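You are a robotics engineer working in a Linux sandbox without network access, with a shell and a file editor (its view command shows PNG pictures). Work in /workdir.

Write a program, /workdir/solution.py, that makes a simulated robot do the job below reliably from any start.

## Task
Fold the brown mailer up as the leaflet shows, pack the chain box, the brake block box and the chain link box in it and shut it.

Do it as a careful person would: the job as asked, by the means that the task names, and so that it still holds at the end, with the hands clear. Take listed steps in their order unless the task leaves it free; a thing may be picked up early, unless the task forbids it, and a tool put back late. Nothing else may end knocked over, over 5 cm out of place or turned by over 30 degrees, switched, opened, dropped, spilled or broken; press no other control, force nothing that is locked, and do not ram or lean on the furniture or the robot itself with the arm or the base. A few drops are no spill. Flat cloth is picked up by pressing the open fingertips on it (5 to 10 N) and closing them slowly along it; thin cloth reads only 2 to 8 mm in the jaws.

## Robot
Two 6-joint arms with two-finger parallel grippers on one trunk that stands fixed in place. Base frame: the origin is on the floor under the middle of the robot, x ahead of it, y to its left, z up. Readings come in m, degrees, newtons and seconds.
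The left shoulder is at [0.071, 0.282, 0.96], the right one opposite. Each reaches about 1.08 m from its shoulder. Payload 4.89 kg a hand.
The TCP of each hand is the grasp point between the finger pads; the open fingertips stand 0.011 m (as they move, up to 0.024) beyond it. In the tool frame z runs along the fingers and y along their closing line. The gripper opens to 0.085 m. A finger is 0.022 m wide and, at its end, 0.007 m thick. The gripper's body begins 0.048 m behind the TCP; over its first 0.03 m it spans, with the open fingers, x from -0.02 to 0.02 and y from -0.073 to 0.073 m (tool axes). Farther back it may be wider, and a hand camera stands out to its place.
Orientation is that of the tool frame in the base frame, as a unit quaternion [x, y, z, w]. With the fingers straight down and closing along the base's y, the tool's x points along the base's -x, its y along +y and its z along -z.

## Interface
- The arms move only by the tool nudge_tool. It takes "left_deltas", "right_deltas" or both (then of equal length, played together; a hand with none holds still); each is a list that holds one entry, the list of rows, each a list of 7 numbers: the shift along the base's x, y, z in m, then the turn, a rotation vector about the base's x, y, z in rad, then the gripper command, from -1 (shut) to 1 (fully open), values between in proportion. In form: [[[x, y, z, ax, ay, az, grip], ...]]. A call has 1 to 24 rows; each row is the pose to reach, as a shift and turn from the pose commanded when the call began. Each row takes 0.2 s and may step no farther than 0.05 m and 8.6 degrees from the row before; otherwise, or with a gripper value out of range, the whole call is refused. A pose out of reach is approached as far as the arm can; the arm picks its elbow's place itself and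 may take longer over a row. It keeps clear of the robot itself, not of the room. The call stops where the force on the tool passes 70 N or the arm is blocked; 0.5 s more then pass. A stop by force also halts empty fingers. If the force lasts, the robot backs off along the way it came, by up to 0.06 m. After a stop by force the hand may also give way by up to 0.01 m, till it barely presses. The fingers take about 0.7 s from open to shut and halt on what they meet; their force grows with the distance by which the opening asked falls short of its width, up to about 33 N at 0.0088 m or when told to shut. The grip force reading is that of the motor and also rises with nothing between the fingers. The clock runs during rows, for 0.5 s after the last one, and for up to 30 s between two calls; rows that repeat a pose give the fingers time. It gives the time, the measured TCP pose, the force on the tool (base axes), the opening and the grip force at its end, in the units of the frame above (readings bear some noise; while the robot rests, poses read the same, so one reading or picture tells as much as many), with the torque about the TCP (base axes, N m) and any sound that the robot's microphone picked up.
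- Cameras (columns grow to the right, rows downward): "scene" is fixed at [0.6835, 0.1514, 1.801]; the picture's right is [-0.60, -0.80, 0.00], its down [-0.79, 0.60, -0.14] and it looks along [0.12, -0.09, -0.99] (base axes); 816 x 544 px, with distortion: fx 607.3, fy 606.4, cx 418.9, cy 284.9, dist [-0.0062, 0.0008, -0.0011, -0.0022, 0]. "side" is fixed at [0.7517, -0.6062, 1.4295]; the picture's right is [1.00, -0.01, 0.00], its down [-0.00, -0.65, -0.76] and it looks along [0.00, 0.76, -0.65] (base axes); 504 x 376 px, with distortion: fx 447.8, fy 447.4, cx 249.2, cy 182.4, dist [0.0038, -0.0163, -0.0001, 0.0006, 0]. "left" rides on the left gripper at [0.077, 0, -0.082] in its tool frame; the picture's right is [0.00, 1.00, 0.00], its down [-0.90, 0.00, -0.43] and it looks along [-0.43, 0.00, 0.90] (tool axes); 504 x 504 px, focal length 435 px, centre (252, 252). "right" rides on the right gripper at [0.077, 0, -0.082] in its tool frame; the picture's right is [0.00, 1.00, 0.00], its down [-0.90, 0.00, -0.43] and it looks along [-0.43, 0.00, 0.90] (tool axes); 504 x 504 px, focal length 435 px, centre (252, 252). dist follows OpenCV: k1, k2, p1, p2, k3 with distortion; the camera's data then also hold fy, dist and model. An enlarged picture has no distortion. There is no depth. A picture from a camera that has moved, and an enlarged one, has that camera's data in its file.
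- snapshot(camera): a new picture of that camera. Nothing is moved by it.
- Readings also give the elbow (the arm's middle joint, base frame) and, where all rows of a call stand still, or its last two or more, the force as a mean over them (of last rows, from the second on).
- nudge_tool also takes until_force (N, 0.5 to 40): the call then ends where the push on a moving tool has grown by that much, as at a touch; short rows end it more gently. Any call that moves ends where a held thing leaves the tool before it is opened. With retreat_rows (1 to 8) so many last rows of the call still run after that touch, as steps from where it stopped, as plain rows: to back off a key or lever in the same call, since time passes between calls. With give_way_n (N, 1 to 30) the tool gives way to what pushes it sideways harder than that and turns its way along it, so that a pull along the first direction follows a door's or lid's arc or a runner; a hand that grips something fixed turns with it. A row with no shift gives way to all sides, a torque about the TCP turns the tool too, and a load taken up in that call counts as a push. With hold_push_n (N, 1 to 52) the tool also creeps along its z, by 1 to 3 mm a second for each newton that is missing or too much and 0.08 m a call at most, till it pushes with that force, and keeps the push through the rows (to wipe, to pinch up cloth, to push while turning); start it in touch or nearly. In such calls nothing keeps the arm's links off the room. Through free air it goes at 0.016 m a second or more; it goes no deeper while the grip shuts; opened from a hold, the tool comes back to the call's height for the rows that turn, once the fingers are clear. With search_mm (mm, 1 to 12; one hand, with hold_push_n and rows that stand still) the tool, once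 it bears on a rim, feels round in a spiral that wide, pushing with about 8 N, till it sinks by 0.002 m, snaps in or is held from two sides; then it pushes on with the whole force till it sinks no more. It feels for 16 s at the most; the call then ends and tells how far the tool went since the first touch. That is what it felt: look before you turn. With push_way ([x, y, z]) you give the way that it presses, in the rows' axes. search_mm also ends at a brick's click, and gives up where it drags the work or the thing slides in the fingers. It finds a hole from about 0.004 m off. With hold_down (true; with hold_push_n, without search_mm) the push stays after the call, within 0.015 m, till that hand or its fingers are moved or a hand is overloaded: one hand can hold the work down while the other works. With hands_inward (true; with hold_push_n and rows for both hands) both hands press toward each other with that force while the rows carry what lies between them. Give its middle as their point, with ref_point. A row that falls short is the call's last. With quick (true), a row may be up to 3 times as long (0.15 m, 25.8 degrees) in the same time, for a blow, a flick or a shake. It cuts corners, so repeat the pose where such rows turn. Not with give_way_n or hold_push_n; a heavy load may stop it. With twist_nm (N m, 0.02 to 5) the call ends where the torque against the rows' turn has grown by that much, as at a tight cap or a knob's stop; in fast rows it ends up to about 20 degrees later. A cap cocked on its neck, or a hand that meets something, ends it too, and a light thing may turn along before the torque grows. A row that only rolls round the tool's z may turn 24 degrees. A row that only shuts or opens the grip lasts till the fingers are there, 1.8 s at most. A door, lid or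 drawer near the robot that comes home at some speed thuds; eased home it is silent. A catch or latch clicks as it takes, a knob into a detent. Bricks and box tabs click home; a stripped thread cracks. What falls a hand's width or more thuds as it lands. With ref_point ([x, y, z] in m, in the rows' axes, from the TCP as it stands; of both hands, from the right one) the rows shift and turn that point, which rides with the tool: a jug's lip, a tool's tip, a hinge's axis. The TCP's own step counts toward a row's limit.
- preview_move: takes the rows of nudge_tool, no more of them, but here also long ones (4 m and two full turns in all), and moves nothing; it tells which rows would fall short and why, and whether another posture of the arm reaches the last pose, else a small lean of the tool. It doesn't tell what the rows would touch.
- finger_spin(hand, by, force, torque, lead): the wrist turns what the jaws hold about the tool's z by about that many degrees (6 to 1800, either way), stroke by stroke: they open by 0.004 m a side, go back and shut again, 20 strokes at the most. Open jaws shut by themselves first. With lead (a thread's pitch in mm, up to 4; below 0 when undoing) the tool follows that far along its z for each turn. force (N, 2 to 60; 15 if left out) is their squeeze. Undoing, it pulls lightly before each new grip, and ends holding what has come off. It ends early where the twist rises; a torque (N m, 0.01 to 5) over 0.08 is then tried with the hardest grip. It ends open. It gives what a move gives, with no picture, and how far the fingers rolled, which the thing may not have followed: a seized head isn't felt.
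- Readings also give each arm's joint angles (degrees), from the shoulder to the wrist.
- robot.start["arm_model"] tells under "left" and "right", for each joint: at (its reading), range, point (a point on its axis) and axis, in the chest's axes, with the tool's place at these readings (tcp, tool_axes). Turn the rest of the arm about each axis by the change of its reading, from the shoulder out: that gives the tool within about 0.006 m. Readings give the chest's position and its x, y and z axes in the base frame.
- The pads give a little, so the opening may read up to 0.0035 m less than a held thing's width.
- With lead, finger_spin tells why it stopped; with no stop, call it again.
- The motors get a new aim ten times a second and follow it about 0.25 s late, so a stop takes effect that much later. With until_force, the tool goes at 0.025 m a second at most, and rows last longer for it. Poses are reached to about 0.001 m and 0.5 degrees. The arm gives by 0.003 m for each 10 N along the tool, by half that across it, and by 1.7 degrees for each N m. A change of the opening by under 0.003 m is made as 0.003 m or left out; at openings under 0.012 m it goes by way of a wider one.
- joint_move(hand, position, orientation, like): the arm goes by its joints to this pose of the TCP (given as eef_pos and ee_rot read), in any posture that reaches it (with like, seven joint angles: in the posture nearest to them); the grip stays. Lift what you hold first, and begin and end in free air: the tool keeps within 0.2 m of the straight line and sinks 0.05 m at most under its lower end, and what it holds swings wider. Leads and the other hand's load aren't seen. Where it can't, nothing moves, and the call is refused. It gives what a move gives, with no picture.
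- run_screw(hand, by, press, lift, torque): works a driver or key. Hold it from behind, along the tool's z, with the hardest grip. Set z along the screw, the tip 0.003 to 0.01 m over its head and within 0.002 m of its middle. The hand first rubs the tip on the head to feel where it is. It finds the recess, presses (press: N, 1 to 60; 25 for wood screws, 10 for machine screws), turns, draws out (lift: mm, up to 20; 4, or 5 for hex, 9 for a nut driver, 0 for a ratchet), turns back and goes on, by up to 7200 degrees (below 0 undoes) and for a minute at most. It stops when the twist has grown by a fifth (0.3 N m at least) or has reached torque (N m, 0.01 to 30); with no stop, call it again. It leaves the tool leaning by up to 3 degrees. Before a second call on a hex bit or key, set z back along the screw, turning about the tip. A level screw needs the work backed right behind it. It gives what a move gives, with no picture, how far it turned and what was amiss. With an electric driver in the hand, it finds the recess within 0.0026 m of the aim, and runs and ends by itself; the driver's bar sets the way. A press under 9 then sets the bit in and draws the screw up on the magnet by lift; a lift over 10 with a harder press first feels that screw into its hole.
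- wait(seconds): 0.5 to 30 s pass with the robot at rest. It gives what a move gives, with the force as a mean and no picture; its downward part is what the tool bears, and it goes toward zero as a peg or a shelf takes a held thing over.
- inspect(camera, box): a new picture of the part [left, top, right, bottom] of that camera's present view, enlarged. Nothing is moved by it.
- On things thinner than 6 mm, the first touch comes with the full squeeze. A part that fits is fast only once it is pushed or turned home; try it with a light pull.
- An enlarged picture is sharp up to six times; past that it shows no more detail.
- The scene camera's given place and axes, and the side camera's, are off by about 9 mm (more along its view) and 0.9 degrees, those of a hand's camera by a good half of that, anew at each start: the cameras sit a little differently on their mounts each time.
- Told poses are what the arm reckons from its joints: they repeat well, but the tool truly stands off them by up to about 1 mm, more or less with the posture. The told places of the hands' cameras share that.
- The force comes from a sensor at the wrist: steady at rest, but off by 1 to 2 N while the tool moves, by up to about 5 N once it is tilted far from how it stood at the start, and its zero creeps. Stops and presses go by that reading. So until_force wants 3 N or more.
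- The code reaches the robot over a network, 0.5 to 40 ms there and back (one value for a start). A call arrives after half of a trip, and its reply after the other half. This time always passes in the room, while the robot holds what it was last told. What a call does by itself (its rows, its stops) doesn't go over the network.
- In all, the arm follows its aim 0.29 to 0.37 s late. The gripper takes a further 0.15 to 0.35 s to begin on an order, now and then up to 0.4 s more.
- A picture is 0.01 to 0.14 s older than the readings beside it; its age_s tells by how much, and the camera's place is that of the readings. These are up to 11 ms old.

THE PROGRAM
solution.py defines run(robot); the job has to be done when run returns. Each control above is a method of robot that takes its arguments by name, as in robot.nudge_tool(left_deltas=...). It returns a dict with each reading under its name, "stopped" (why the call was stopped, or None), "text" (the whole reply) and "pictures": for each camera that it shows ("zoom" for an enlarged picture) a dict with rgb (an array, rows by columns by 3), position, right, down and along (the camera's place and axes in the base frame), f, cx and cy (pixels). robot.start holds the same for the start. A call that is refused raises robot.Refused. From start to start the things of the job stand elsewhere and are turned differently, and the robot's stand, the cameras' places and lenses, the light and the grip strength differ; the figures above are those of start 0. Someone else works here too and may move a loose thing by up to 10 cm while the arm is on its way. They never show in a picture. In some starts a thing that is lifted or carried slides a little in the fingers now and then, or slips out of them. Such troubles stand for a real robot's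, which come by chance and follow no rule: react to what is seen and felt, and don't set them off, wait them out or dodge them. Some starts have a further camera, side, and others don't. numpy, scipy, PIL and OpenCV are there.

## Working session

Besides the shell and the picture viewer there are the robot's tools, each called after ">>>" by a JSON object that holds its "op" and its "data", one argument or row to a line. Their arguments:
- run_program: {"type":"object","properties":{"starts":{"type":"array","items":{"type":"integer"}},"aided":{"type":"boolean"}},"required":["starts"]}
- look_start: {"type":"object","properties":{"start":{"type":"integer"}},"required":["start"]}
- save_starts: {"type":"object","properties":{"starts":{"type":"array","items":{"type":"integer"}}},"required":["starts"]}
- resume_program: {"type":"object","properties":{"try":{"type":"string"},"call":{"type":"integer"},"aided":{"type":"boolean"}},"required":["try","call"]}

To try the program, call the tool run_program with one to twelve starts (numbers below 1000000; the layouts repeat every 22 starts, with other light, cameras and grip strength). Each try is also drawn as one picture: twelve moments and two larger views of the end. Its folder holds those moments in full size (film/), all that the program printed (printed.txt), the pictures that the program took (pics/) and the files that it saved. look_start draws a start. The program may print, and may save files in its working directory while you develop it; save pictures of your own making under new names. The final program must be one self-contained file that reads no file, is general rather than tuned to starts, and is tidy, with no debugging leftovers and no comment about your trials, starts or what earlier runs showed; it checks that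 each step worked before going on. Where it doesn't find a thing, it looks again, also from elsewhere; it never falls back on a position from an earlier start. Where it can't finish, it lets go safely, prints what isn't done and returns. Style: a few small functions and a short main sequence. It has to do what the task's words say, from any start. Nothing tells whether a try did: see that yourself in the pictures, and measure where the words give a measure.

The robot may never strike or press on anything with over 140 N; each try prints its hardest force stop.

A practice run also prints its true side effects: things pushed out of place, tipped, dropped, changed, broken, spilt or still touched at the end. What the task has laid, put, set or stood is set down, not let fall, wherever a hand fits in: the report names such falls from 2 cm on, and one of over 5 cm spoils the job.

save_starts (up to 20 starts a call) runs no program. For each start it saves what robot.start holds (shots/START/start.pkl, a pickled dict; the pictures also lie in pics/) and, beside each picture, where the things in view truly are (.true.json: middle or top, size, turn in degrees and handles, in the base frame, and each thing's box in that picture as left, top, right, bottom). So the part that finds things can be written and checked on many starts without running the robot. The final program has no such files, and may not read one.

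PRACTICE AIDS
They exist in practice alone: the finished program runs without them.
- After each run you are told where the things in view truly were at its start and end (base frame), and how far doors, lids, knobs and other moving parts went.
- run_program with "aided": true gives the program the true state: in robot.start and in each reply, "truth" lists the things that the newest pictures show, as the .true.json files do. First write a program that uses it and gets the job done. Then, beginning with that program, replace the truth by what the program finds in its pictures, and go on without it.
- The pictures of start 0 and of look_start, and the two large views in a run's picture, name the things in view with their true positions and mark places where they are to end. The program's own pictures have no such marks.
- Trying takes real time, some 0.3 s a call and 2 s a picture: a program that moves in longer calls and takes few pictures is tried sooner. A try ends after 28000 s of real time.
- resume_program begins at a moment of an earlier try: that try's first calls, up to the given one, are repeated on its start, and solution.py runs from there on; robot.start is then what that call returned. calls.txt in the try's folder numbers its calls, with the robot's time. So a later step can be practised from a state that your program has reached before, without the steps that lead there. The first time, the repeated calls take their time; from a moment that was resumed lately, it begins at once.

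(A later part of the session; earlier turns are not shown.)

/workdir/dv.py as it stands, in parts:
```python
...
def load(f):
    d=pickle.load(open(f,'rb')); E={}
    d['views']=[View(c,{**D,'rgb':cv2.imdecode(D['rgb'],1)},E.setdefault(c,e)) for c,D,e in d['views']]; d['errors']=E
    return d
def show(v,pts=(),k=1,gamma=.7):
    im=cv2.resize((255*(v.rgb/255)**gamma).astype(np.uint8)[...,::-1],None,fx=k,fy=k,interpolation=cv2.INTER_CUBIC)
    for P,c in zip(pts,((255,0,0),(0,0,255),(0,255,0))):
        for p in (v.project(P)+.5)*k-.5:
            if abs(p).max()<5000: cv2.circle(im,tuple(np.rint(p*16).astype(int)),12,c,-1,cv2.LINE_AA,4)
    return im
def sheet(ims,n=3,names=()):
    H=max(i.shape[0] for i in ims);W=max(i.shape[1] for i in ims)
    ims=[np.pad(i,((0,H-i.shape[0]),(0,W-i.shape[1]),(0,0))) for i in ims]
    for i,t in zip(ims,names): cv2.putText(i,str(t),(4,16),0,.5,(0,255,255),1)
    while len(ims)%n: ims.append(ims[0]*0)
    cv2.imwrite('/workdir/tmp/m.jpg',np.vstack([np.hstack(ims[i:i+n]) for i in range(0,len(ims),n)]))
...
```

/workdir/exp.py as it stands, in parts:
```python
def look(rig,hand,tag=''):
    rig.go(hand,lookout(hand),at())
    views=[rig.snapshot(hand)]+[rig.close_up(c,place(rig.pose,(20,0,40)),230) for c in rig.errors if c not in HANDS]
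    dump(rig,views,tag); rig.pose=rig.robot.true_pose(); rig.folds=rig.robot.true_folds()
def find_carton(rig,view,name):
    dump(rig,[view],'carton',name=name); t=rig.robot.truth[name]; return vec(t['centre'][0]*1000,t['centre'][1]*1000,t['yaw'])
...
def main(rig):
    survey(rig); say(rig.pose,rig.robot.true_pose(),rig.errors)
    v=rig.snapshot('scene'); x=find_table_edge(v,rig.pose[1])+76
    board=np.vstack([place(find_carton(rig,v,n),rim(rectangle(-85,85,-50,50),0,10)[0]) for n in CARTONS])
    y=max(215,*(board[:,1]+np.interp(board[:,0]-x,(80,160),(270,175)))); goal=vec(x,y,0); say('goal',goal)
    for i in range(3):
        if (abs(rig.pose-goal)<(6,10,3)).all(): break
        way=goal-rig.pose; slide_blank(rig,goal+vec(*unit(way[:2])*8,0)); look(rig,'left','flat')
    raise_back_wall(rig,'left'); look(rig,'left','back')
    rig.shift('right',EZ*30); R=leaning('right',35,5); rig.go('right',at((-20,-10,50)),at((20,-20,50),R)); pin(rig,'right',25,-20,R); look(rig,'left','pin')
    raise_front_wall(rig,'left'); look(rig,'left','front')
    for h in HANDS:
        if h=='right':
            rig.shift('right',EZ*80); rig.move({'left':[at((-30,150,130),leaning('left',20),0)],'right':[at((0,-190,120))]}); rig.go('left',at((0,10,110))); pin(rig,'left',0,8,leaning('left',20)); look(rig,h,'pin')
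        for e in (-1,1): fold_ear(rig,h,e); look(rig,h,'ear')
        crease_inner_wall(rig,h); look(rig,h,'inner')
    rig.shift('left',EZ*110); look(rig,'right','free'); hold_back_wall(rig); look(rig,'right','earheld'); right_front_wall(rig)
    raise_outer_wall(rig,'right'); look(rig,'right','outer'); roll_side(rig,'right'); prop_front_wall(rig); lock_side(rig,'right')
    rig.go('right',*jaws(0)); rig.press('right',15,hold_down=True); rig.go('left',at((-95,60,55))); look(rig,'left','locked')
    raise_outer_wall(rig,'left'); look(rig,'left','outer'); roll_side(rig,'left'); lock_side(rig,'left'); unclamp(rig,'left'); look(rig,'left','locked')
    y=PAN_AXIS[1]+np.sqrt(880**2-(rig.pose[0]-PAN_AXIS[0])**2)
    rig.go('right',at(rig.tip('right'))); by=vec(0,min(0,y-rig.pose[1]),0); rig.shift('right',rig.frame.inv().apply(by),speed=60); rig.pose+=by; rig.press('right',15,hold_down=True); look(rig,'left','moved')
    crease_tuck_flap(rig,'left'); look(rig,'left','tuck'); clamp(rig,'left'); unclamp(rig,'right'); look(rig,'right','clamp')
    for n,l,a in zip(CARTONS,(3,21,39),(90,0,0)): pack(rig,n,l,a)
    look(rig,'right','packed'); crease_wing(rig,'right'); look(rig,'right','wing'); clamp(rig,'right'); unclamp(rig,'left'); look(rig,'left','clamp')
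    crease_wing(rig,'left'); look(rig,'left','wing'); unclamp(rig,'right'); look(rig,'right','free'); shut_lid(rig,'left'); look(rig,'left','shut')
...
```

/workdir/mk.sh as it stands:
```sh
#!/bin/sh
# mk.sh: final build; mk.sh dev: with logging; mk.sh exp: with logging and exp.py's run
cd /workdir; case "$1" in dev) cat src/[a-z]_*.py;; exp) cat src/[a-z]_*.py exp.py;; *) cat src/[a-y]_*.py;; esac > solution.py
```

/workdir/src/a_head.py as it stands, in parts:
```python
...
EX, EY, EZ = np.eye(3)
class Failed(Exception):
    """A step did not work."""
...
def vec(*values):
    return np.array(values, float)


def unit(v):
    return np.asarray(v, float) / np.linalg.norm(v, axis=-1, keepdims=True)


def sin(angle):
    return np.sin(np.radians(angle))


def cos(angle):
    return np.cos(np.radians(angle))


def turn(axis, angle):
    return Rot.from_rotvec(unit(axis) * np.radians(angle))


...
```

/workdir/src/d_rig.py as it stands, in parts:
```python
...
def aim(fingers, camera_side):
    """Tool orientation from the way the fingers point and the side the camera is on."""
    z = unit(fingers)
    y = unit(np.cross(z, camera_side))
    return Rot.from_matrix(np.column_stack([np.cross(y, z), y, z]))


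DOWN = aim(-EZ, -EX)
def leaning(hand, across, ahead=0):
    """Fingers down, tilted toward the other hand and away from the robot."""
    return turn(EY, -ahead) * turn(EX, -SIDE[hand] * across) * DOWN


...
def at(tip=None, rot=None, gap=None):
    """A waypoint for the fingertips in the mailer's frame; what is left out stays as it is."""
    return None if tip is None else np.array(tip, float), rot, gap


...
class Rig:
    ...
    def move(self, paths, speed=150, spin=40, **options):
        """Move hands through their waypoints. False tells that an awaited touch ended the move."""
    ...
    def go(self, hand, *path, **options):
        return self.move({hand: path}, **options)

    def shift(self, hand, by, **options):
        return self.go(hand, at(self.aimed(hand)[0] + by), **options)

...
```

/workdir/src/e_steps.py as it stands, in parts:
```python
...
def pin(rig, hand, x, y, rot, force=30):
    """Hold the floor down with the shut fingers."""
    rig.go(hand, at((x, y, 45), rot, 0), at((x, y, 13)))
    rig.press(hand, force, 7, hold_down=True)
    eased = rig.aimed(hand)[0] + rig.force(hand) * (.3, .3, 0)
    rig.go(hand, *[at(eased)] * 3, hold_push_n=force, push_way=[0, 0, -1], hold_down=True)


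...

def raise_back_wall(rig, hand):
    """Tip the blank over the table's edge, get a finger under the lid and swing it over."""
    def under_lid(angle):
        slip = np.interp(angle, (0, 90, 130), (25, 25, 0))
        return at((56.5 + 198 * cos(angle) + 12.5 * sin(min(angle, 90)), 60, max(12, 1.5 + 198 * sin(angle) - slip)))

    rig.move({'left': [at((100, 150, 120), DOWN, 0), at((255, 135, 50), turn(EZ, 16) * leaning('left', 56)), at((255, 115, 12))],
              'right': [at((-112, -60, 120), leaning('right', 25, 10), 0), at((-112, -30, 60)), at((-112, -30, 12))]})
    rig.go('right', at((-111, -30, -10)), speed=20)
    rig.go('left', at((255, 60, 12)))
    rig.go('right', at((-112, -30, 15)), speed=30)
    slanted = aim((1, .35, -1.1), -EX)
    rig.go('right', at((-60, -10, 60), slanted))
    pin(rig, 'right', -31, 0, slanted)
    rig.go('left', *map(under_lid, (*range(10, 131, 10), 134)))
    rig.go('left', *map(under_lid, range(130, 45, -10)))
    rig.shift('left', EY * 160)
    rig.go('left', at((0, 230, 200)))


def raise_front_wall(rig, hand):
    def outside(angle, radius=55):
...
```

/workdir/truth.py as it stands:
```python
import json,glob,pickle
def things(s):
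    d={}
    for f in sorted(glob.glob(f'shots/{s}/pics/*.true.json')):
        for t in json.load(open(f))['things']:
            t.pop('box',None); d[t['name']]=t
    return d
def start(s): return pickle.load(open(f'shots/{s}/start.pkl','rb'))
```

```bash
cd /workdir && cat > ed.py <<'E'
import glob
def sub(old,new,f=None):
    fs=[f] if f else [x for x in sorted(glob.glob('/workdir/src/*.py'))+['/workdir/exp.py'] if old in open(x).read()]
    assert len(fs)==1,(old,fs)
    s=open(fs[0]).read(); assert s.count(old)==1,(old,s.count(old)); open(fs[0],'w').write(s.replace(old,new))
def func(name,new):
    import re
    for f in sorted(glob.glob('/workdir/src/[a-y]*.py')):
        s=open(f).read(); m=re.search(rf'^def {name}\(.*?\n\n\n',s,re.S|re.M)
        if m: open(f,'w').write(s[:m.start()]+(new.strip('\n')+'\n\n\n' if new else '')+s[m.end():]); return
    raise KeyError(name)
E
python3 - <<'E'
from ed import *
sub("slip = np.interp(angle, (0, 90, 130), (25, 25, 0))","slip = np.interp(angle, (0, 45, 90, 130), (25, 22, 9, 0))")
sub("at((56.5 + 198 * cos(angle) + 12.5 * sin(min(angle, 90)), 60, max(12, 1.5 + 198 * sin(angle) - slip)))","at((56.5 + 137 * cos(angle) + 12.5 * sin(min(angle, 90)), 126, max(18, 1.5 + 137 * sin(angle) - slip)))")
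sub("[at((100, 150, 120), DOWN, 0), at((255, 135, 50), turn(EZ, 16) * leaning('left', 56)), at((255, 115, 12))]","[at((100, 170, 120), DOWN, 0), at((193, 170, 50), turn(EZ, 8) * leaning('left', 60)), at((193, 170, 18))]")
sub("at((-111, -30, -10))","at((-111, -30, -8))")
sub("rig.go('left', at((255, 60, 12)))","rig.go('left', under_lid(0))")
sub("goal+vec(*unit(way[:2])*8,0)","goal+np.clip(way*.15,-10,10)")
E
python3 dry.py | head -3; sh mk.sh exp; cat > L <<'E'
#!/bin/sh
# L [n] [first call] [last call]: logs of the last n runs without picture lines
for d in $(ls -d /workdir/runs/* | sort -V | tail -${1:-1}); do echo "== $d"; awk -v a=${2:-0} -v b=${3:-9999} '{if($1+0>0)n=$1+0} n>=a&&n<=b' $d/log.txt | grep -v ' insp [a-z]*$\| snap [a-z]*$'; done
E
```

```text
(726, 280, 0) {('raise_back_wall', 'left'): 32, ('crease_inner_wall', 'right'): 53, ('crease_wing', 'left'): 26, ('raise_outer_wall', 'right'): 25, ('roll_side', 'right'): 44, ('crease_wing', 'right'): 46}
(676, 325, 0) {('raise_back_wall', 'left'): 50, ('crease_inner_wall', 'right'): 59, ('crease_wing', 'left'): 53, ('raise_outer_wall', 'right'): 21, ('roll_side', 'right'): 44}
(676, 215, 0) {}
```

>>> {"op": "run_program", "data": {
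  "starts": [1,5],
  "aided": true
}}

```text
start 1: the program ran to its end; ended at 266 s after 141 calls; force stops 0; side effects: none; picture: runs/062_start1/film.png
truly, at the start (base frame, m): brown mailer middle [0.771, 0.308, 0.741], turned -102.0 degrees; chain box middle [0.929, -0.073, 0.758], turned -86.0 degrees; brown mailer inside top [0.775, 0.307, 0.743], turned -102.0 degrees; brake block box middle [0.841, -0.081, 0.758], turned -91.0 degrees; chain link box middle [0.756, -0.076, 0.757], turned -84.0 degrees; brown mailer front wall middle [0.68, 0.327, 0.741], turned to -0.0 degrees (shut 90.0, open 0.0); brown mailer right front ear middle [0.658, 0.214, 0.741], turned to -0.0 degrees (shut 90.0, open 0.0); brown mailer left front ear middle [0.705, 0.44, 0.741], turned to -0.0 degrees (shut 90.0, open 0.0); brown mailer right outer wall middle [0.744, 0.181, 0.741], turned to -0.0 degrees (shut 90.0, open 0.0); order board middle [0.841, -0.076, 0.744], turned -88.0 degrees; brown mailer left outer wall middle [0.798, 0.435, 0.741], turned to -0.0 degrees (shut 90.0, open 0.0); brown mailer right inner wall middle [0.728, 0.103, 0.741], turned to 0.0 degrees (shut 90.0, open 0.0); brown mailer right wall top middle [0.736, 0.142, 0.741], turned to 0.0 degrees (shut 90.0, open 0.0)
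truly, at the end (base frame, m): brown mailer middle [0.725, 0.283, 0.741], turned -93.0 degrees; chain box middle [0.929, -0.073, 0.758], turned -86.0 degrees; brown mailer inside top [0.729, 0.283, 0.743], turned -93.0 degrees; brake block box middle [0.841, -0.081, 0.758], turned -91.0 degrees; chain link box middle [0.756, -0.076, 0.757], turned -84.0 degrees; brown mailer left back ear middle [0.822, 0.394, 0.742], turned to 0.0 degrees (shut 90.0, open 0.0); brown mailer left inner wall middle [0.733, 0.456, 0.778], turned to 88.8 degrees (shut 90.0, open 0.0); brown mailer left lid wing middle [0.914, 0.382, 0.75], turned to 19.1 degrees (shut 90.0, open 0.0); brown mailer left outer wall middle [0.731, 0.413, 0.742], turned to 0.0 degrees (shut 90.0, open 0.0); brown mailer left wall top middle [0.733, 0.453, 0.742], turned to 1.4 degrees (shut 90.0, open 0.0); brown mailer left front ear middle [0.688, 0.375, 0.782], turned to 90.4 degrees (shut 90.0, open 0.0); brown mailer back wall middle [0.818, 0.279, 0.742], turned to 0.0 degrees (shut 90.0, open 0.0); brown mailer lid middle [0.909, 0.274, 0.742], turned to -0.0 degrees (shut 90.0, open 0.0); brown mailer front wall middle [0.659, 0.286, 0.776], turned to 74.4 degrees (shut 90.0, open 0.0); brown mailer tuck flap middle [0.997, 0.27, 0.742], turned to 0.3 degrees (shut 90.0, open 0.0); brown mailer right front ear middle [0.679, 0.196, 0.782], turned to 91.2 degrees (shut 90.0, open 0.0)
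truly, parts that move: brown mailer front wall turns from 90 (shut) to 0 (open) degrees: -0 at the start, -4 to 138.7 on the way, 74.4 at the end; brown mailer right front ear turns from 90 (shut) to 0 (open) degrees: -0 at the start, -7.3 to 165.1 on the way, 91.2 at the end; brown mailer left front ear turns from 90 (shut) to 0 (open) degrees: -0 at the start, -7.3 to 163.7 on the way, 90.4 at the end; brown mailer right outer wall turns from 90 (shut) to 0 (open) degrees: -0 at the start, -0 to 0.5 on the way, 0 at the end; brown mailer left outer wall turns from 90 (shut) to 0 (open) degrees: -0 at the start, -0.3 to 0.5 on the way, 0 at the end; brown mailer right inner wall turns from 90 (shut) to 0 (open) degrees: 0 at the start, 0 to 149.9 on the way, 88.8 at the end; brown mailer right wall top turns from 90 (shut) to 0 (open) degrees: 0 at the start, 0 to 9.5 on the way, 8.8 at the end; brown mailer left wall top turns from 90 (shut) to 0 (open) degrees: 0 at the start, 0 to 9.8 on the way, 1.4 at the end

start 5: the program ran to its end; ended at 263 s after 134 calls; force stops 0; side effects: none; picture: runs/062_start5/film.png
truly, at the start (base frame, m): brown mailer middle [0.755, 0.317, 0.741], turned -84.0 degrees; chain box middle [0.774, 0.001, 0.758], turned -2.0 degrees; brown mailer inside top [0.758, 0.318, 0.743], turned -84.0 degrees; brake block box middle [0.773, -0.088, 0.758], turned -7.0 degrees; chain link box middle [0.758, -0.172, 0.757], turned 0.0 degrees; order board middle [0.768, -0.087, 0.744], turned -4.0 degrees; brown mailer front wall middle [0.662, 0.307, 0.741], turned to 0.0 degrees (shut 90.0, open 0.0); brown mailer left front ear middle [0.651, 0.422, 0.741], turned to -0.0 degrees (shut 90.0, open 0.0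); brown mailer right front ear middle [0.676, 0.193, 0.741], turned to -0.0 degrees (shut 90.0, open 0.0); brown mailer left outer wall middle [0.741, 0.446, 0.741], turned to -0.0 degrees (shut 90.0, open 0.0); brown mailer left wall top middle [0.737, 0.486, 0.741], turned to 0.0 degrees (shut 90.0, open 0.0); brown mailer right outer wall middle [0.768, 0.188, 0.741], turned to -0.0 degrees (shut 90.0, open 0.0); brown mailer left inner wall middle [0.732, 0.525, 0.741], turned to 0.0 degrees (shut 90.0, open 0.0); brown mailer right inner wall middle [0.777, 0.109, 0.741], turned to 0.0 degrees (shut 90.0, open 0.0); brown mailer back wall middle [0.847, 0.327, 0.741], turned to -0.0 degrees (shut 90.0, open 0.0); brown mailer right wall top middle [0.772, 0.148, 0.741], turned to 0.0 degrees (shut 90.0, open 0.0)
truly, at the end (base frame, m): brown mailer middle [0.678, 0.319, 0.742], turned -91.0 degrees; chain box middle [0.774, 0.001, 0.758], turned -2.0 degrees; brown mailer inside top [0.682, 0.319, 0.743], turned -91.0 degrees; brake block box middle [0.773, -0.088, 0.758], turned -7.0 degrees; chain link box middle [0.758, -0.172, 0.757], turned 0.0 degrees; brown mailer left back ear middle [0.771, 0.432, 0.742], turned to 0.2 degrees (shut 90.0, open 0.0); brown mailer left lid wing middle [0.863, 0.423, 0.75], turned to 18.9 degrees (shut 90.0, open 0.0); brown mailer left inner wall middle [0.681, 0.491, 0.778], turned to 89.3 degrees (shut 90.0, open 0.0); brown mailer left outer wall middle [0.68, 0.449, 0.742], turned to 0.0 degrees (shut 90.0, open 0.0); brown mailer left wall top middle [0.681, 0.489, 0.742], turned to 1.4 degrees (shut 90.0, open 0.0); brown mailer left front ear middle [0.638, 0.408, 0.782], turned to 91.9 degrees (shut 90.0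, open 0.0); brown mailer back wall middle [0.771, 0.317, 0.742], turned to -0.0 degrees (shut 90.0, open 0.0); brown mailer lid middle [0.862, 0.316, 0.742], turned to -0.0 degrees (shut 90.0, open 0.0); brown mailer front wall middle [0.612, 0.32, 0.776], turned to 74.7 degrees (shut 90.0, open 0.0); brown mailer tuck flap middle [0.95, 0.314, 0.742], turned to 0.4 degrees (shut 90.0, open 0.0); brown mailer right back ear middle [0.767, 0.202, 0.742], turned to 0.0 degrees (shut 90.0, open 0.0)
truly, parts that move: brown mailer front wall turns from 90 (shut) to 0 (open) degrees: 0 at the start, -4.2 to 138.4 on the way, 74.7 at the end; brown mailer left front ear turns from 90 (shut) to 0 (open) degrees: -0 at the start, -6.7 to 166.3 on the way, 91.9 at the end; brown mailer right front ear turns from 90 (shut) to 0 (open) degrees: -0 at the start, -6.7 to 163.7 on the way, 90.5 at the end; brown mailer left outer wall turns from 90 (shut) to 0 (open) degrees: -0 at the start, -0.2 to 0.5 on the way, 0 at the end; brown mailer left wall top turns from 90 (shut) to 0 (open) degrees: 0 at the start, 0 to 9.1 on the way, 1.4 at the end; brown mailer right outer wall turns from 90 (shut) to 0 (open) degrees: -0 at the start, -0 to 0.6 on the way, 0 at the end; brown mailer left inner wall turns from 90 (shut) to 0 (open) degrees: 0 at the start, 0 to 150.5 on the way, 89.3 at the end; brown mailer right inner wall turns from 90 (shut) to 0 (open) degrees: 0 at the start, 0 to 150.7 on the way, 89.3 at the end
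```

```bash
cd /workdir && python3 - <<'E'
from ed import *
func('raise_back_wall','''
def raise_back_wall(rig, hand):
    """Tip the blank over the table's edge, get a finger under the tuck flap and swing it over."""
    def under_flap(angle):
        slip = np.interp(angle, (0, 45, 90, 130), (25, 22, 12, 0))
        return at((56.5 + 197 * cos(angle) + 13 * sin(min(angle, 90)), 59, 1.5 + 197 * sin(angle) - slip))

    scoop = turn(EZ, 13) * leaning('left', 62) * turn(EZ, -30)
    rig.move({'left': [at((100, 150, 120), DOWN, 0), at((250, 125, 50), scoop), at((250, 115, 26))],
              'right': [at((-124, -60, 120), leaning('right', 25, 10), 0), at((-124, -30, 60)), at((-124, -30, 12))]})
    rig.go('right', at((-124, -30, -7)), speed=20)
    rig.go('left', at((250, 59, 26)), speed=80)
    rig.move({'left': [at((252, 59, 18))], 'right': [at((-124, -30, 15))]}, speed=20)
    slanted = aim((1, .35, -1.1), -EX)
    rig.go('right', at((-60, -10, 60), slanted))
    pin(rig, 'right', -31, 0, slanted)
    rig.go('left', *map(under_flap, (*range(20, 131, 10), 134)))
    rig.go('left', *map(under_flap, range(130, 45, -10)))
    rig.shift('left', EY * 160)
    rig.go('left', at((0, 230, 200)))
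''')
sub("look(rig,'left','back')","look(rig,'left','back'); need(rig,'back wall',45)")
sub("look(rig,h,'inner')","look(rig,h,'inner'); need(rig,h+' inner wall',70)")
sub("55))); look(rig,'left','locked')","55))); look(rig,'left','locked'); need(rig,'right wall top',80)")
sub("'left'); look(rig,'left','locked')","'left'); look(rig,'left','locked'); need(rig,'left wall top',80)")
sub("def find_carton(rig,view,name):","def need(rig,n,a):\n    if rig.folds[n]<a: raise Failed(n)\ndef find_carton(rig,view,name):")
from dv import *
print((turn(EZ, 13) * leaning('left', 62) * turn(EZ, -30)).as_matrix().T.round(2).tolist())
E
python3 dry.py | head -1; sh mk.sh exp; grep -n 'raise_back' runs/062_start1/log.txt | head -2
```

```text
[[-0.79, -0.42, 0.44], [-0.58, 0.28, -0.76], [0.2, -0.86, -0.47]]
(726, 280, 0) {('raise_back_wall', 'left'): 32, ('crease_inner_wall', 'right'): 53, ('crease_wing', 'left'): 26, ('raise_outer_wall', 'right'): 25, ('roll_side', 'right'): 44, ('crease_wing', 'right'): 46}
38:36 raise_back_wall:6 L(100,169,120) R(-112,-60,120) M=0,0,0
39:37 raise_back_wall:6 L(193,170,18) F(-3,0,0) R(-112,-30,12)
```

>>> {"op": "run_program", "data": {
  "starts": [1,5],
  "aided": true
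}}

```text
start 1: the program ran to its end; ended at 576 s after 312 calls; force stops 0; side effects: none; picture: runs/063_start1/film.png
truly, at the start (base frame, m): brown mailer middle [0.771, 0.308, 0.741], turned -102.0 degrees; chain box middle [0.929, -0.073, 0.758], turned -86.0 degrees; brown mailer inside top [0.775, 0.307, 0.743], turned -102.0 degrees; brake block box middle [0.841, -0.081, 0.758], turned -91.0 degrees; chain link box middle [0.756, -0.076, 0.757], turned -84.0 degrees; brown mailer front wall middle [0.68, 0.327, 0.741], turned to -0.0 degrees (shut 90.0, open 0.0); brown mailer right front ear middle [0.658, 0.214, 0.741], turned to -0.0 degrees (shut 90.0, open 0.0); brown mailer left front ear middle [0.705, 0.44, 0.741], turned to -0.0 degrees (shut 90.0, open 0.0); brown mailer right outer wall middle [0.744, 0.181, 0.741], turned to -0.0 degrees (shut 90.0, open 0.0); order board middle [0.841, -0.076, 0.744], turned -88.0 degrees; brown mailer left outer wall middle [0.798, 0.435, 0.741], turned to -0.0 degrees (shut 90.0, open 0.0); brown mailer right inner wall middle [0.728, 0.103, 0.741], turned to 0.0 degrees (shut 90.0, open 0.0); brown mailer right wall top middle [0.736, 0.142, 0.741], turned to 0.0 degrees (shut 90.0, open 0.0)
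truly, at the end (base frame, m): brown mailer middle [0.726, 0.156, 0.741], turned -92.0 degrees; chain box middle [0.727, 0.152, 0.752], turned -91.0 degrees; brown mailer inside top [0.73, 0.156, 0.743], turned -92.0 degrees; brake block box middle [0.895, -0.07, 0.758], turned -91.0 degrees; chain link box middle [0.729, 0.154, 0.769], turned 177.0 degrees; brown mailer right wall top middle [0.723, 0.066, 0.815], turned to 90.3 degrees (shut 90.0, open 0.0); brown mailer left wall top middle [0.728, 0.246, 0.814], turned to 90.5 degrees (shut 90.0, open 0.0); brown mailer lid middle [0.726, 0.156, 0.812], turned to 91.4 degrees (shut 90.0, open 0.0); brown mailer right front ear middle [0.692, 0.067, 0.777], turned to 89.5 degrees (shut 90.0, open 0.0); brown mailer left front ear middle [0.697, 0.247, 0.777], turned to 89.5 degrees (shut 90.0, open 0.0); brown mailer right lid wing middle [0.726, 0.076, 0.785], turned to 94.3 degrees (shut 90.0, open 0.0); brown mailer left lid wing middle [0.73, 0.235, 0.785], turned to 95.2 degrees (shut 90.0, open 0.0); brown mailer right outer wall middle [0.723, 0.062, 0.778], turned to 89.6 degrees (shut 90.0, open 0.0); brown mailer left outer wall middle [0.728, 0.249, 0.778], turned to 89.6 degrees (shut 90.0, open 0.0); brown mailer right inner wall middle [0.723, 0.07, 0.779], turned to 89.2 degrees (shut 90.0, open 0.0); brown mailer left inner wall middle [0.728, 0.242, 0.779], turned to 89.0 degrees (shut 90.0, open 0.0)
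truly, parts that move: brown mailer front wall turns from 90 (shut) to 0 (open) degrees: -0 at the start, -4.1 to 138.3 on the way, 89.3 at the end; brown mailer right front ear turns from 90 (shut) to 0 (open) degrees: -0 at the start, -6.5 to 164.4 on the way, 89.5 at the end; brown mailer left front ear turns from 90 (shut) to 0 (open) degrees: -0 at the start, -6.5 to 164.8 on the way, 89.5 at the end; brown mailer right outer wall turns from 90 (shut) to 0 (open) degrees: -0 at the start, -0 to 90.4 on the way, 89.6 at the end; brown mailer left outer wall turns from 90 (shut) to 0 (open) degrees: -0 at the start, -0 to 90.4 on the way, 89.6 at the end; brown mailer right inner wall turns from 90 (shut) to 0 (open) degrees: 0 at the start, 0 to 150.1 on the way, 89.2 at the end; brown mailer right wall top turns from 90 (shut) to 0 (open) degrees: 0 at the start, -2.8 to 94.2 on the way, 90.3 at the end; brown mailer left wall top turns from 90 (shut) to 0 (open) degrees: 0 at the start, -0.1 to 94.4 on the way, 90.5 at the end

start 5: the program ran to its end; ended at 584 s after 315 calls; force stops 0; side effects: order blocks was dropped, not set down; order links was dropped, not set down; chain box was let fall 3 cm into its place; brake block box was let fall 7 cm into its place; chain link box was let fall 6 cm into its place; picture: runs/063_start5/film.png
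truly, at the start (base frame, m): brown mailer middle [0.755, 0.317, 0.741], turned -84.0 degrees; chain box middle [0.774, 0.001, 0.758], turned -2.0 degrees; brown mailer inside top [0.758, 0.318, 0.743], turned -84.0 degrees; brake block box middle [0.773, -0.088, 0.758], turned -7.0 degrees; chain link box middle [0.758, -0.172, 0.757], turned 0.0 degrees; order board middle [0.768, -0.087, 0.744], turned -4.0 degrees; brown mailer front wall middle [0.662, 0.307, 0.741], turned to 0.0 degrees (shut 90.0, open 0.0); brown mailer left front ear middle [0.651, 0.422, 0.741], turned to -0.0 degrees (shut 90.0, open 0.0); brown mailer right front ear middle [0.676, 0.193, 0.741], turned to -0.0 degrees (shut 90.0, open 0.0); brown mailer left outer wall middle [0.741, 0.446, 0.741], turned to -0.0 degrees (shut 90.0, open 0.0); brown mailer left wall top middle [0.737, 0.486, 0.741], turned to 0.0 degrees (shut 90.0, open 0.0); brown mailer right outer wall middle [0.768, 0.188, 0.741], turned to -0.0 degrees (shut 90.0, open 0.0); brown mailer left inner wall middle [0.732, 0.525, 0.741], turned to 0.0 degrees (shut 90.0, open 0.0); brown mailer right inner wall middle [0.777, 0.109, 0.741], turned to 0.0 degrees (shut 90.0, open 0.0); brown mailer back wall middle [0.847, 0.327, 0.741], turned to -0.0 degrees (shut 90.0, open 0.0); brown mailer right wall top middle [0.772, 0.148, 0.741], turned to 0.0 degrees (shut 90.0, open 0.0)
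truly, at the end (base frame, m): brown mailer middle [0.674, 0.208, 0.741], turned -94.0 degrees; chain box middle [0.775, 0.001, 0.758], turned -3.0 degrees; brake block box middle [0.681, 0.208, 0.752], turned -2.0 degrees; chain link box middle [0.682, 0.206, 0.769], turned -6.0 degrees; brown mailer left wall top middle [0.68, 0.298, 0.815], turned to 88.5 degrees (shut 90.0, open 0.0); brown mailer right wall top middle [0.667, 0.118, 0.815], turned to 87.9 degrees (shut 90.0, open 0.0); brown mailer lid middle [0.674, 0.208, 0.812], turned to 91.4 degrees (shut 90.0, open 0.0); brown mailer left front ear middle [0.649, 0.3, 0.777], turned to 89.5 degrees (shut 90.0, open 0.0); brown mailer right front ear middle [0.636, 0.12, 0.777], turned to 89.5 degrees (shut 90.0, open 0.0); brown mailer left lid wing middle [0.682, 0.287, 0.785], turned to 95.6 degrees (shut 90.0, open 0.0); brown mailer right lid wing middle [0.67, 0.128, 0.785], turned to 95.6 degrees (shut 90.0, open 0.0); brown mailer left outer wall middle [0.681, 0.301, 0.778], turned to 89.6 degrees (shut 90.0, open 0.0); brown mailer left inner wall middle [0.68, 0.294, 0.779], turned to 90.9 degrees (shut 90.0, open 0.0); brown mailer right outer wall middle [0.667, 0.114, 0.778], turned to 89.6 degrees (shut 90.0, open 0.0); brown mailer right inner wall middle [0.668, 0.122, 0.779], turned to 91.5 degrees (shut 90.0, open 0.0); brown mailer front wall middle [0.617, 0.212, 0.778], turned to 89.3 degrees (shut 90.0, open 0.0)
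truly, parts that move: brown mailer front wall turns from 90 (shut) to 0 (open) degrees: 0 at the start, -4.4 to 138.3 on the way, 89.3 at the end; brown mailer left front ear turns from 90 (shut) to 0 (open) degrees: -0 at the start, -6.6 to 165.2 on the way, 89.5 at the end; brown mailer right front ear turns from 90 (shut) to 0 (open) degrees: -0 at the start, -6.6 to 164.5 on the way, 89.5 at the end; brown mailer left outer wall turns from 90 (shut) to 0 (open) degrees: -0 at the start, -0 to 90.4 on the way, 89.6 at the end; brown mailer left wall top turns from 90 (shut) to 0 (open) degrees: 0 at the start, -0.3 to 94.9 on the way, 88.5 at the end; brown mailer right outer wall turns from 90 (shut) to 0 (open) degrees: -0 at the start, -0.1 to 90.5 on the way, 89.6 at the end; brown mailer left inner wall turns from 90 (shut) to 0 (open) degrees: 0 at the start, 0 to 150.4 on the way, 90.9 at the end; brown mailer right inner wall turns from 90 (shut) to 0 (open) degrees: 0 at the start, 0 to 149.9 on the way, 91.5 at the end
```

```bash
cd /workdir && ./L 2 33 50 | grep 'raise_back\|pin\|=='; tail -qn2 runs/063*/log.txt
```

```text
== /workdir/runs/063_start1
33 raise_back_wall:13 R(-60,-9,60)
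34 pin:2 R(-31,0,14) F(0,0,2) M=-2,-1,-1t5 bw=2 fw=1 l=2
35 pin:3 R(-31,0,9) F(-3,-7,31) M=-1,-2,-1 bw=9 l=6 lw=3
36 pin:5 R(-30,0,9) F(1,-1,30)
37 raise_back_wall:15 L(-67,59,146) F(1,-2,5) M=-2,-2,-1 bw=130 l=7 lw=6
38 raise_back_wall:16 L(193,58,134) F(-1,0,4) bw=55 l=1 lw=5
39 raise_back_wall:17 L(192,218,133) F(-3,-1,0)
40 raise_back_wall:18 L(1,231,199) F(-3,0,0)
47 pin:2 R(25,-20,14)
48 pin:3 R(25,-20,4) F(-9,-5,29)
49 pin:5 R(25,-20,5) F(-1,0,30)
== /workdir/runs/063_start5
33 raise_back_wall:11 L(252,59,18) R(-124,-30,15) M=-4,-3,-1t7 bw=0 fw=-1
34 raise_back_wall:13 R(-60,-9,60)
35 pin:2 R(-31,0,13) M=-4,-4,-2t5 bw=2 fw=0 l=1
36 pin:3 R(-31,0,9) F(-3,-8,31) M=-3,-4,-2 bw=8 fw=1 l=5 lw=3
37 pin:5 R(-31,0,9) F(1,-2,30)
38 raise_back_wall:15 L(-66,59,145) F(10,-1,4) bw=131 l=6 lw=6
39 raise_back_wall:16 L(193,59,134) F(5,1,5) bw=55 l=1 lw=5
40 raise_back_wall:17 L(194,219,132)
41 raise_back_wall:18 L(0,230,200)
48 pin:2 R(25,-20,14)
49 pin:3 R(25,-20,4) F(-6,-6,29)
50 pin:5 R(25,-20,4) F(0,-1,30)
311 look:2 insp scene
312 look:2 insp side
314 look:2 insp scene
315 look:2 insp side
```

```bash
cd /workdir && for s in 1 5; do grep ' pack:' runs/063_start$s/log.txt | grep -v 'snap [a-z]*$'; done; python3 - <<'E'
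from dv import *
for f in sorted(glob.glob('runs/063_start1/v_2*carton*')):
    d=pickle.load(open(f,'rb')); t=d['truth']['brake block box']; print(f[-16:],t['centre'],t['call'])
E
```

```text
233 pack:5 R(203,-224,92) o74.7 M=1,0,0
235 pack:8 R(212,-220,18) o74.7
236 pack:9 R(212,-221,18) o52.5
237 pack:10 R(204,-224,92) F(0,-1,-3) o52.5
238 pack:12 R(1,0,48) F(1,-1,-2) o51.5 M=0,0,0 bw=90 liw=88 lwt=92
239 pack:13 R(0,0,32) F(-1,-1,-2) o51.5 >> stopped in row 7 (right hand): the force on the tool changed by as much as was asked; the commanded pose now lies on the row's line, as far along as the tool go
240 pack:14 R(1,1,33) F(-3,0,1) o59.5 M=1,0,0 bw=87
241 pack:15 R(-7,0,110) o60.5 bw=89 tf=55
243 pack:17 R(-30,-121,131) o60.5 rw=4
246 pack:5 R(125,-232,93) o70.0
248 pack:8 R(127,-232,25) F(2,-1,10) o72.7
249 pack:9 R(128,-232,28) F(3,-2,16) o46.0
250 pack:10 R(125,-232,93) o44.0
251 pack:12 R(0,0,67) o44.0
252 pack:13 R(1,0,26) o44.0
253 pack:14 R(2,0,26) o56.0 M=0,0,0
254 pack:15 R(-7,-1,110) o56.0 l=-15 tf=52
256 pack:17 R(-30,-121,131) o56.0 M=1,0,0
259 pack:5 R(40,-230,92) o63.5
261 pack:8 R(39,-230,18) o63.5
262 pack:9 R(40,-230,19) o41.5
263 pack:10 R(39,-230,93) o41.5
264 pack:12 R(1,0,85) o41.5 l=-16
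265 pack:13 R(0,0,45) o41.5 M=0,0,0 l=-15
266 pack:14 R(1,-1,45) o50.0
267 pack:15 R(-8,0,110) o50.0 tf=50
269 pack:17 R(-30,-120,130) o50.0
235 pack:5 R(108,-200,92) o73.9
237 pack:8 R(108,-200,18) o73.9
238 pack:9 R(108,-200,18) o51.7
239 pack:10 R(108,-200,93) o48.0 >> stopped in row 3 (right hand): the held thing left the tool; the commanded pose is now the measured one
240 pack:10 R(109,-200,93) o48.0 M=0,-1,0
241 pack:12 R(0,1,48) o48.0 M=1,-2,0 l=-12 liw=89 lwt=92
242 pack:13 R(0,0,26) o48.0 M=1,-1,0 bw=89 lwt=91 >> stopped in row 10 (right hand): the force on the tool changed by as much as was asked; the commanded pose now lies on the row's line, as far along as the tool g
243 pack:14 R(0,0,27) F(2,-1,3) o59.2 M=0,-2,0 bw=86 fw=87
244 pack:15 R(-8,0,110) o60.1 M=1,-1,0 bw=88 fw=88 l=-10 tf=45
246 pack:17 R(-30,-120,130) o60.1 rw=8
249 pack:5 R(112,-288,93) o70.4
251 pack:8 R(112,-289,19) o70.4
252 pack:9 R(113,-289,19) o48.0
253 pack:10 R(112,-288,94) o48.0
254 pack:12 R(3,1,75) F(3,4,11) o48.0 M=0,0,0 bw=90 l=-11 liw=90 lwt=90 tf=101
255 pack:13 R(5,1,77) F(0,-3,4) o48.0 M=0,-1,0 tf=99 >> stopped in row 1 (right hand): the force on the tool changed by as much as was asked; the commanded pose now lies on the row's line, as far along as the tool go
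256 pack:14 R(5,0,79) F(0,-1,4) o56.3 bw=89 tf=98
257 pack:15 R(-9,-1,110) o56.3 l=-4 tf=62
259 pack:17 R(-31,-121,129) o56.3
262 pack:5 R(101,-374,92) o64.0
264 pack:8 R(101,-374,18) o64.0
265 pack:9 R(101,-374,18) o41.6
266 pack:10 R(101,-374,93) o41.6
267 pack:12 R(2,-1,90) F(1,-4,10) o41.6 l=-8 tf=79
268 pack:13 R(4,-1,90) F(1,-2,7) o41.6 bw=90 >> stopped in row 4 (right hand): the force on the tool changed by as much as was asked; the commanded pose now lies on the row's line, as far along as the tool go
269 pack:14 R(5,-1,93) F(1,0,5) o50.8 tf=77
270 pack:15 R(-9,-1,110) o50.8 l=-4 tf=62
272 pack:17 R(-32,-121,130) o50.8
v_232_carton.pkl [0.841, -0.081, 0.758] 232
v_234_carton.pkl [0.841, -0.081, 0.758] 234
v_242_carton.pkl [0.841, -0.081, 0.758] 242
v_245_carton.pkl [0.841, -0.081, 0.758] 245
v_247_carton.pkl [0.841, -0.081, 0.758] 247
v_255_carton.pkl [0.895, -0.07, 0.758] 255
v_258_carton.pkl [0.895, -0.07, 0.758] 258
v_260_carton.pkl [0.895, -0.07, 0.758] 260
v_268_carton.pkl [0.895, -0.07, 0.758] 268
```

```bash
cd /workdir && ./L 1 135 205 | grep -v 'look:1\|roll_side:1[0-2]\|wait' | cut -c1-150; du -sh runs; df -h . | tail -1
```

```text
== /workdir/runs/063_start5
135 hold_back_wall:8 L(43,90,24) o2.9 M=0,-1,0 lbe=90 rfe=90
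136 hold_back_wall:9 L(33,90,10) o2.9 bw=91
137 hold_back_wall:10 L(33,90,10) F(-5,-1,24) o2.9 bw=92
142 right_front_wall:2 R(-71,-66,55) M=1,0,0 fw=88
143 right_front_wall:3 R(-111,-66,56) fw=82
144 raise_outer_wall:9 R(-16,-182,46) o40.5 rwt=1
145 raise_outer_wall:10 R(-15,-181,46) F(3,1,-1) o3.5 riw=79 rwt=0
146 raise_outer_wall:11 R(-16,-136,105) F(-5,-19,2) o4.0 M=2,3,-1t4 low=4 riw=74 row=33
148 raise_outer_wall:13 R(-16,-154,85) F(1,4,-3) o3.3 M=2,4,-1t1 lbe=91 low=1 riw=70 row=27
149 raise_outer_wall:14 R(-16,-150,135) o29.9 M=2,3,-1 riw=77
154 roll_side:8 R(-12,-146,58) F(1,-14,4) o71.3 M=0,1,0 riw=104 row=23 rwt=3
155 roll_side:9 R(-12,-79,80) F(1,-9,1) o60.5 M=-1,1,0 lbe=92 rbe=89 riw=74 row=88 rw=-5 rwt=-4
163 roll_side:14 R(-1,-88,16) F(0,2,3) o15.6 riw=124 rwt=49
164 roll_side:15 R(0,-91,14) F(1,-2,2) o9.2 riw=123 rwt=57
165 prop_front_wall:3 L(-69,60,52) F(-5,1,0) o13.6 M=4,-1,-2 fw=83 lbe=89 riw=121 rwt=59
166 lock_side:3 R(2,-91,13) F(-2,-8,30) o9.7 riw=120 rwt=60
167 lock_side:3 R(2,-91,13) F(-4,-11,40) o9.7 riw=119 rwt=61
168 lock_side:3 R(3,-91,11) F(-6,-14,50) o9.7 riw=116 rwt=64
169 lock_side:4 R(1,-88,7) F(-4,-2,45) o20.0 bw=88 fw=85 riw=87 rw=-1 rwt=93 >> heard: click, click
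170 lock_side:5 R(-4,-93,42) o20.0 M=3,-3,-2 fw=87 rwt=92
171 main:18 R(-4,-94,42) o9.7 M=1,-4,-1 fw=88 riw=89
172 main:18 R(-4,-94,42) F(-2,-4,14) o9.7
173 main:18 L(-98,59,52) o14.1 M=1,-4,0 l=-1
178 raise_outer_wall:9 L(-15,181,46) o40.0 M=0,0,0
179 raise_outer_wall:10 L(-15,182,46) F(2,2,0) o3.5 liw=80 lwt=0
180 raise_outer_wall:11 L(-16,130,105) F(-3,2,-1) o4.0 M=0,1,0 liw=60 low=50
182 raise_outer_wall:13 L(-16,157,87) o3.3 liw=68 low=31
183 raise_outer_wall:14 L(-15,149,136) o29.9 liw=72
188 roll_side:8 L(-13,140,57) o70.8 M=0,0,0 liw=104 lwt=2
189 roll_side:9 L(-12,76,79) F(3,2,0) o58.3 liw=91 low=87
196 roll_side:14 L(0,89,15) F(0,-1,2) o14.7 lwt=51
197 roll_side:15 L(0,91,14) F(-2,2,3) o9.2 liw=122 lwt=58
198 lock_side:3 L(0,91,13) F(-8,1,30) o9.2 liw=120 lwt=60
199 lock_side:3 L(0,92,13) F(-10,1,41) o9.2 liw=118 lwt=62
200 lock_side:3 L(0,92,11) F(-11,0,47) o9.2 liw=104 lwt=76
201 lock_side:4 L(-1,91,9) F(-9,0,44) o20.5 liw=86 lwt=95 >> heard: click, click
202 lock_side:5 L(-5,89,48) o20.5
203 unclamp:2 L(-50,139,123) o24.4 bw=89 fw=89 lwt=94
822M	runs
/dev/vda        252G  2.4G   79G   3% /
```

```bash
cd /workdir && grep 'hold_back_wall\|raise_outer_wall:11\|roll_side:[89]\|prop_front\|click\|crease_tuck\|main:2[0-9]' runs/063_start1/log.txt | cut -c1-140; grep 'fold_ear:1[12]\|crease_inner_wall:2[0-9]\|crease_tuck\|main:2[0-9]\|clamp' runs/063_start5/log.txt | cut -c1-140; python3 - <<'E'
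from dv import *
fs=sorted(glob.glob('runs/063_start5/v_*'))
fs=[f for f in fs if any(k in f for k in ('back','inner','earheld','outer','locked','tuck','packed','shut'))]+[f for f in fs if 'wing' in f][1:]
sheet([show(load(f)['views'][0],k=.75)[:290] for f in fs],4,[f.split('/')[-1] for f in fs])
E
```

```text
133 hold_back_wall:7 L(43,90,24) o11.5 M=0,0,0
134 hold_back_wall:8 L(43,90,24) o2.7 lbe=90
135 hold_back_wall:9 L(32,90,10) o2.7 M=2,0,1 bw=92 l=-1 lbe=89
136 hold_back_wall:10 L(33,91,6) F(-6,-2,25) o2.7
145 raise_outer_wall:11 R(-16,-129,106) o4.5 riw=61 row=49 rw=-1
153 roll_side:8 R(-13,-139,57) F(-2,-1,1) o70.0 riw=104 row=29 rwt=2
154 roll_side:9 R(-11,-77,80) F(0,-6,1) o58.7 rbe=89 riw=76 row=85 rw=-3 rwt=-3
163 prop_front_wall:3 L(-70,60,54) o14.0 M=5,-2,-1 fw=83 lbe=86 riw=120 rwt=60
166 lock_side:3 R(3,-91,9) F(-5,-10,50) o9.5 M=4,-1,-1 bw=90 fw=87 riw=94 rwt=87 >> heard: click, click
178 raise_outer_wall:11 L(-15,129,105) o4.5 M=0,1,0 liw=60 low=50
186 roll_side:8 L(-13,139,56) F(-3,1,1) o70.0 M=0,0,0 liw=104 lwt=2
187 roll_side:9 L(-11,75,79) o58.0 lbe=89 liw=91 low=88
197 lock_side:3 L(1,91,9) F(-8,3,39) o9.5 liw=98 lwt=82 >> heard: click, click
206 main:21 R(-7,-90,41) F(1,-1,4) o9.5 M=-1,0,0
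207 main:21 R(-4,-218,41) F(0,2,5) o9.5 M=1,-128,1
208 main:21 R(-8,-89,41) F(0,-1,15) o9.5 M=-3,1,1
213 crease_tuck_flap:7 L(57,30,215) o60.5 M=0,0,0
214 crease_tuck_flap:8 L(57,31,215) o3.2 l=0 tf=1
215 crease_tuck_flap:9 L(93,30,176) F(2,-6,3) o3.2 M=1,0,-1 bw=85 fw=90 l=-29 tf=105
216 crease_tuck_flap:10 wait  bw=86 l=-30
217 crease_tuck_flap:11 L(76,30,200) F(2,-3,1) o3.2 bw=89 l=-20 tf=65
218 crease_tuck_flap:12 L(30,30,249) F(2,-3,-2) o40.0 l=-14 tf=61
66 fold_ear:11 L(0,200,130) lfe=91
74 fold_ear:11 L(1,200,130) lbe=89
86 crease_inner_wall:20 L(0,233,135) liw=89
104 fold_ear:11 R(0,-200,130) rfe=91
112 fold_ear:11 R(0,-200,130) rbe=88
124 crease_inner_wall:20 R(-1,-235,133) riw=89
203 unclamp:2 L(-50,139,123) o24.4 bw=89 fw=89 lwt=94
208 main:21 R(-5,-91,41) F(2,-1,8) o9.7 M=-1,-1,0
209 main:21 R(0,-200,41) F(-1,2,6) o9.7 M=4,-109,0
210 main:21 R(-6,-91,41) F(-1,-1,16) o9.7 M=-2,-1,0
215 crease_tuck_flap:7 L(57,30,215) o60.1 M=0,0,0
216 crease_tuck_flap:8 L(58,30,216) o3.3 l=1
217 crease_tuck_flap:9 L(95,30,175) F(2,0,8) o3.3 M=1,0,0 bw=87 l=-32 tf=106
218 crease_tuck_flap:10 wait  M=0,0,0 bw=88 l=-34 tf=107
219 crease_tuck_flap:11 L(76,30,200) F(1,2,3) o3.3 bw=90 l=-22 tf=66
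220 crease_tuck_flap:12 L(30,30,249) o40.0 l=-17 tf=62
225 clamp:3 L(-25,91,51) F(1,0,2) o29.7 M=1,0,0
226 clamp:4 L(-25,91,50) o9.7 liw=87
227 clamp:5 L(-24,91,50) F(0,1,12) o9.7
228 unclamp:2 R(-49,-141,112) o24.4 M=0,0,0 riw=89 rwt=91
285 clamp:3 R(-26,-91,49) o30.4 M=0,0,0
286 clamp:4 R(-26,-91,49) o9.7 M=-1,0,0 riw=90
287 clamp:5 R(-26,-91,49) F(-1,-2,11) o9.7 M=0,0,0
288 unclamp:2 L(-72,140,125) o24.4 M=-1,0,0 fw=89 lwt=89
301 unclamp:2 R(-71,-140,122) o24.4 M=-2,3,-1 riw=92 rwt=88
```

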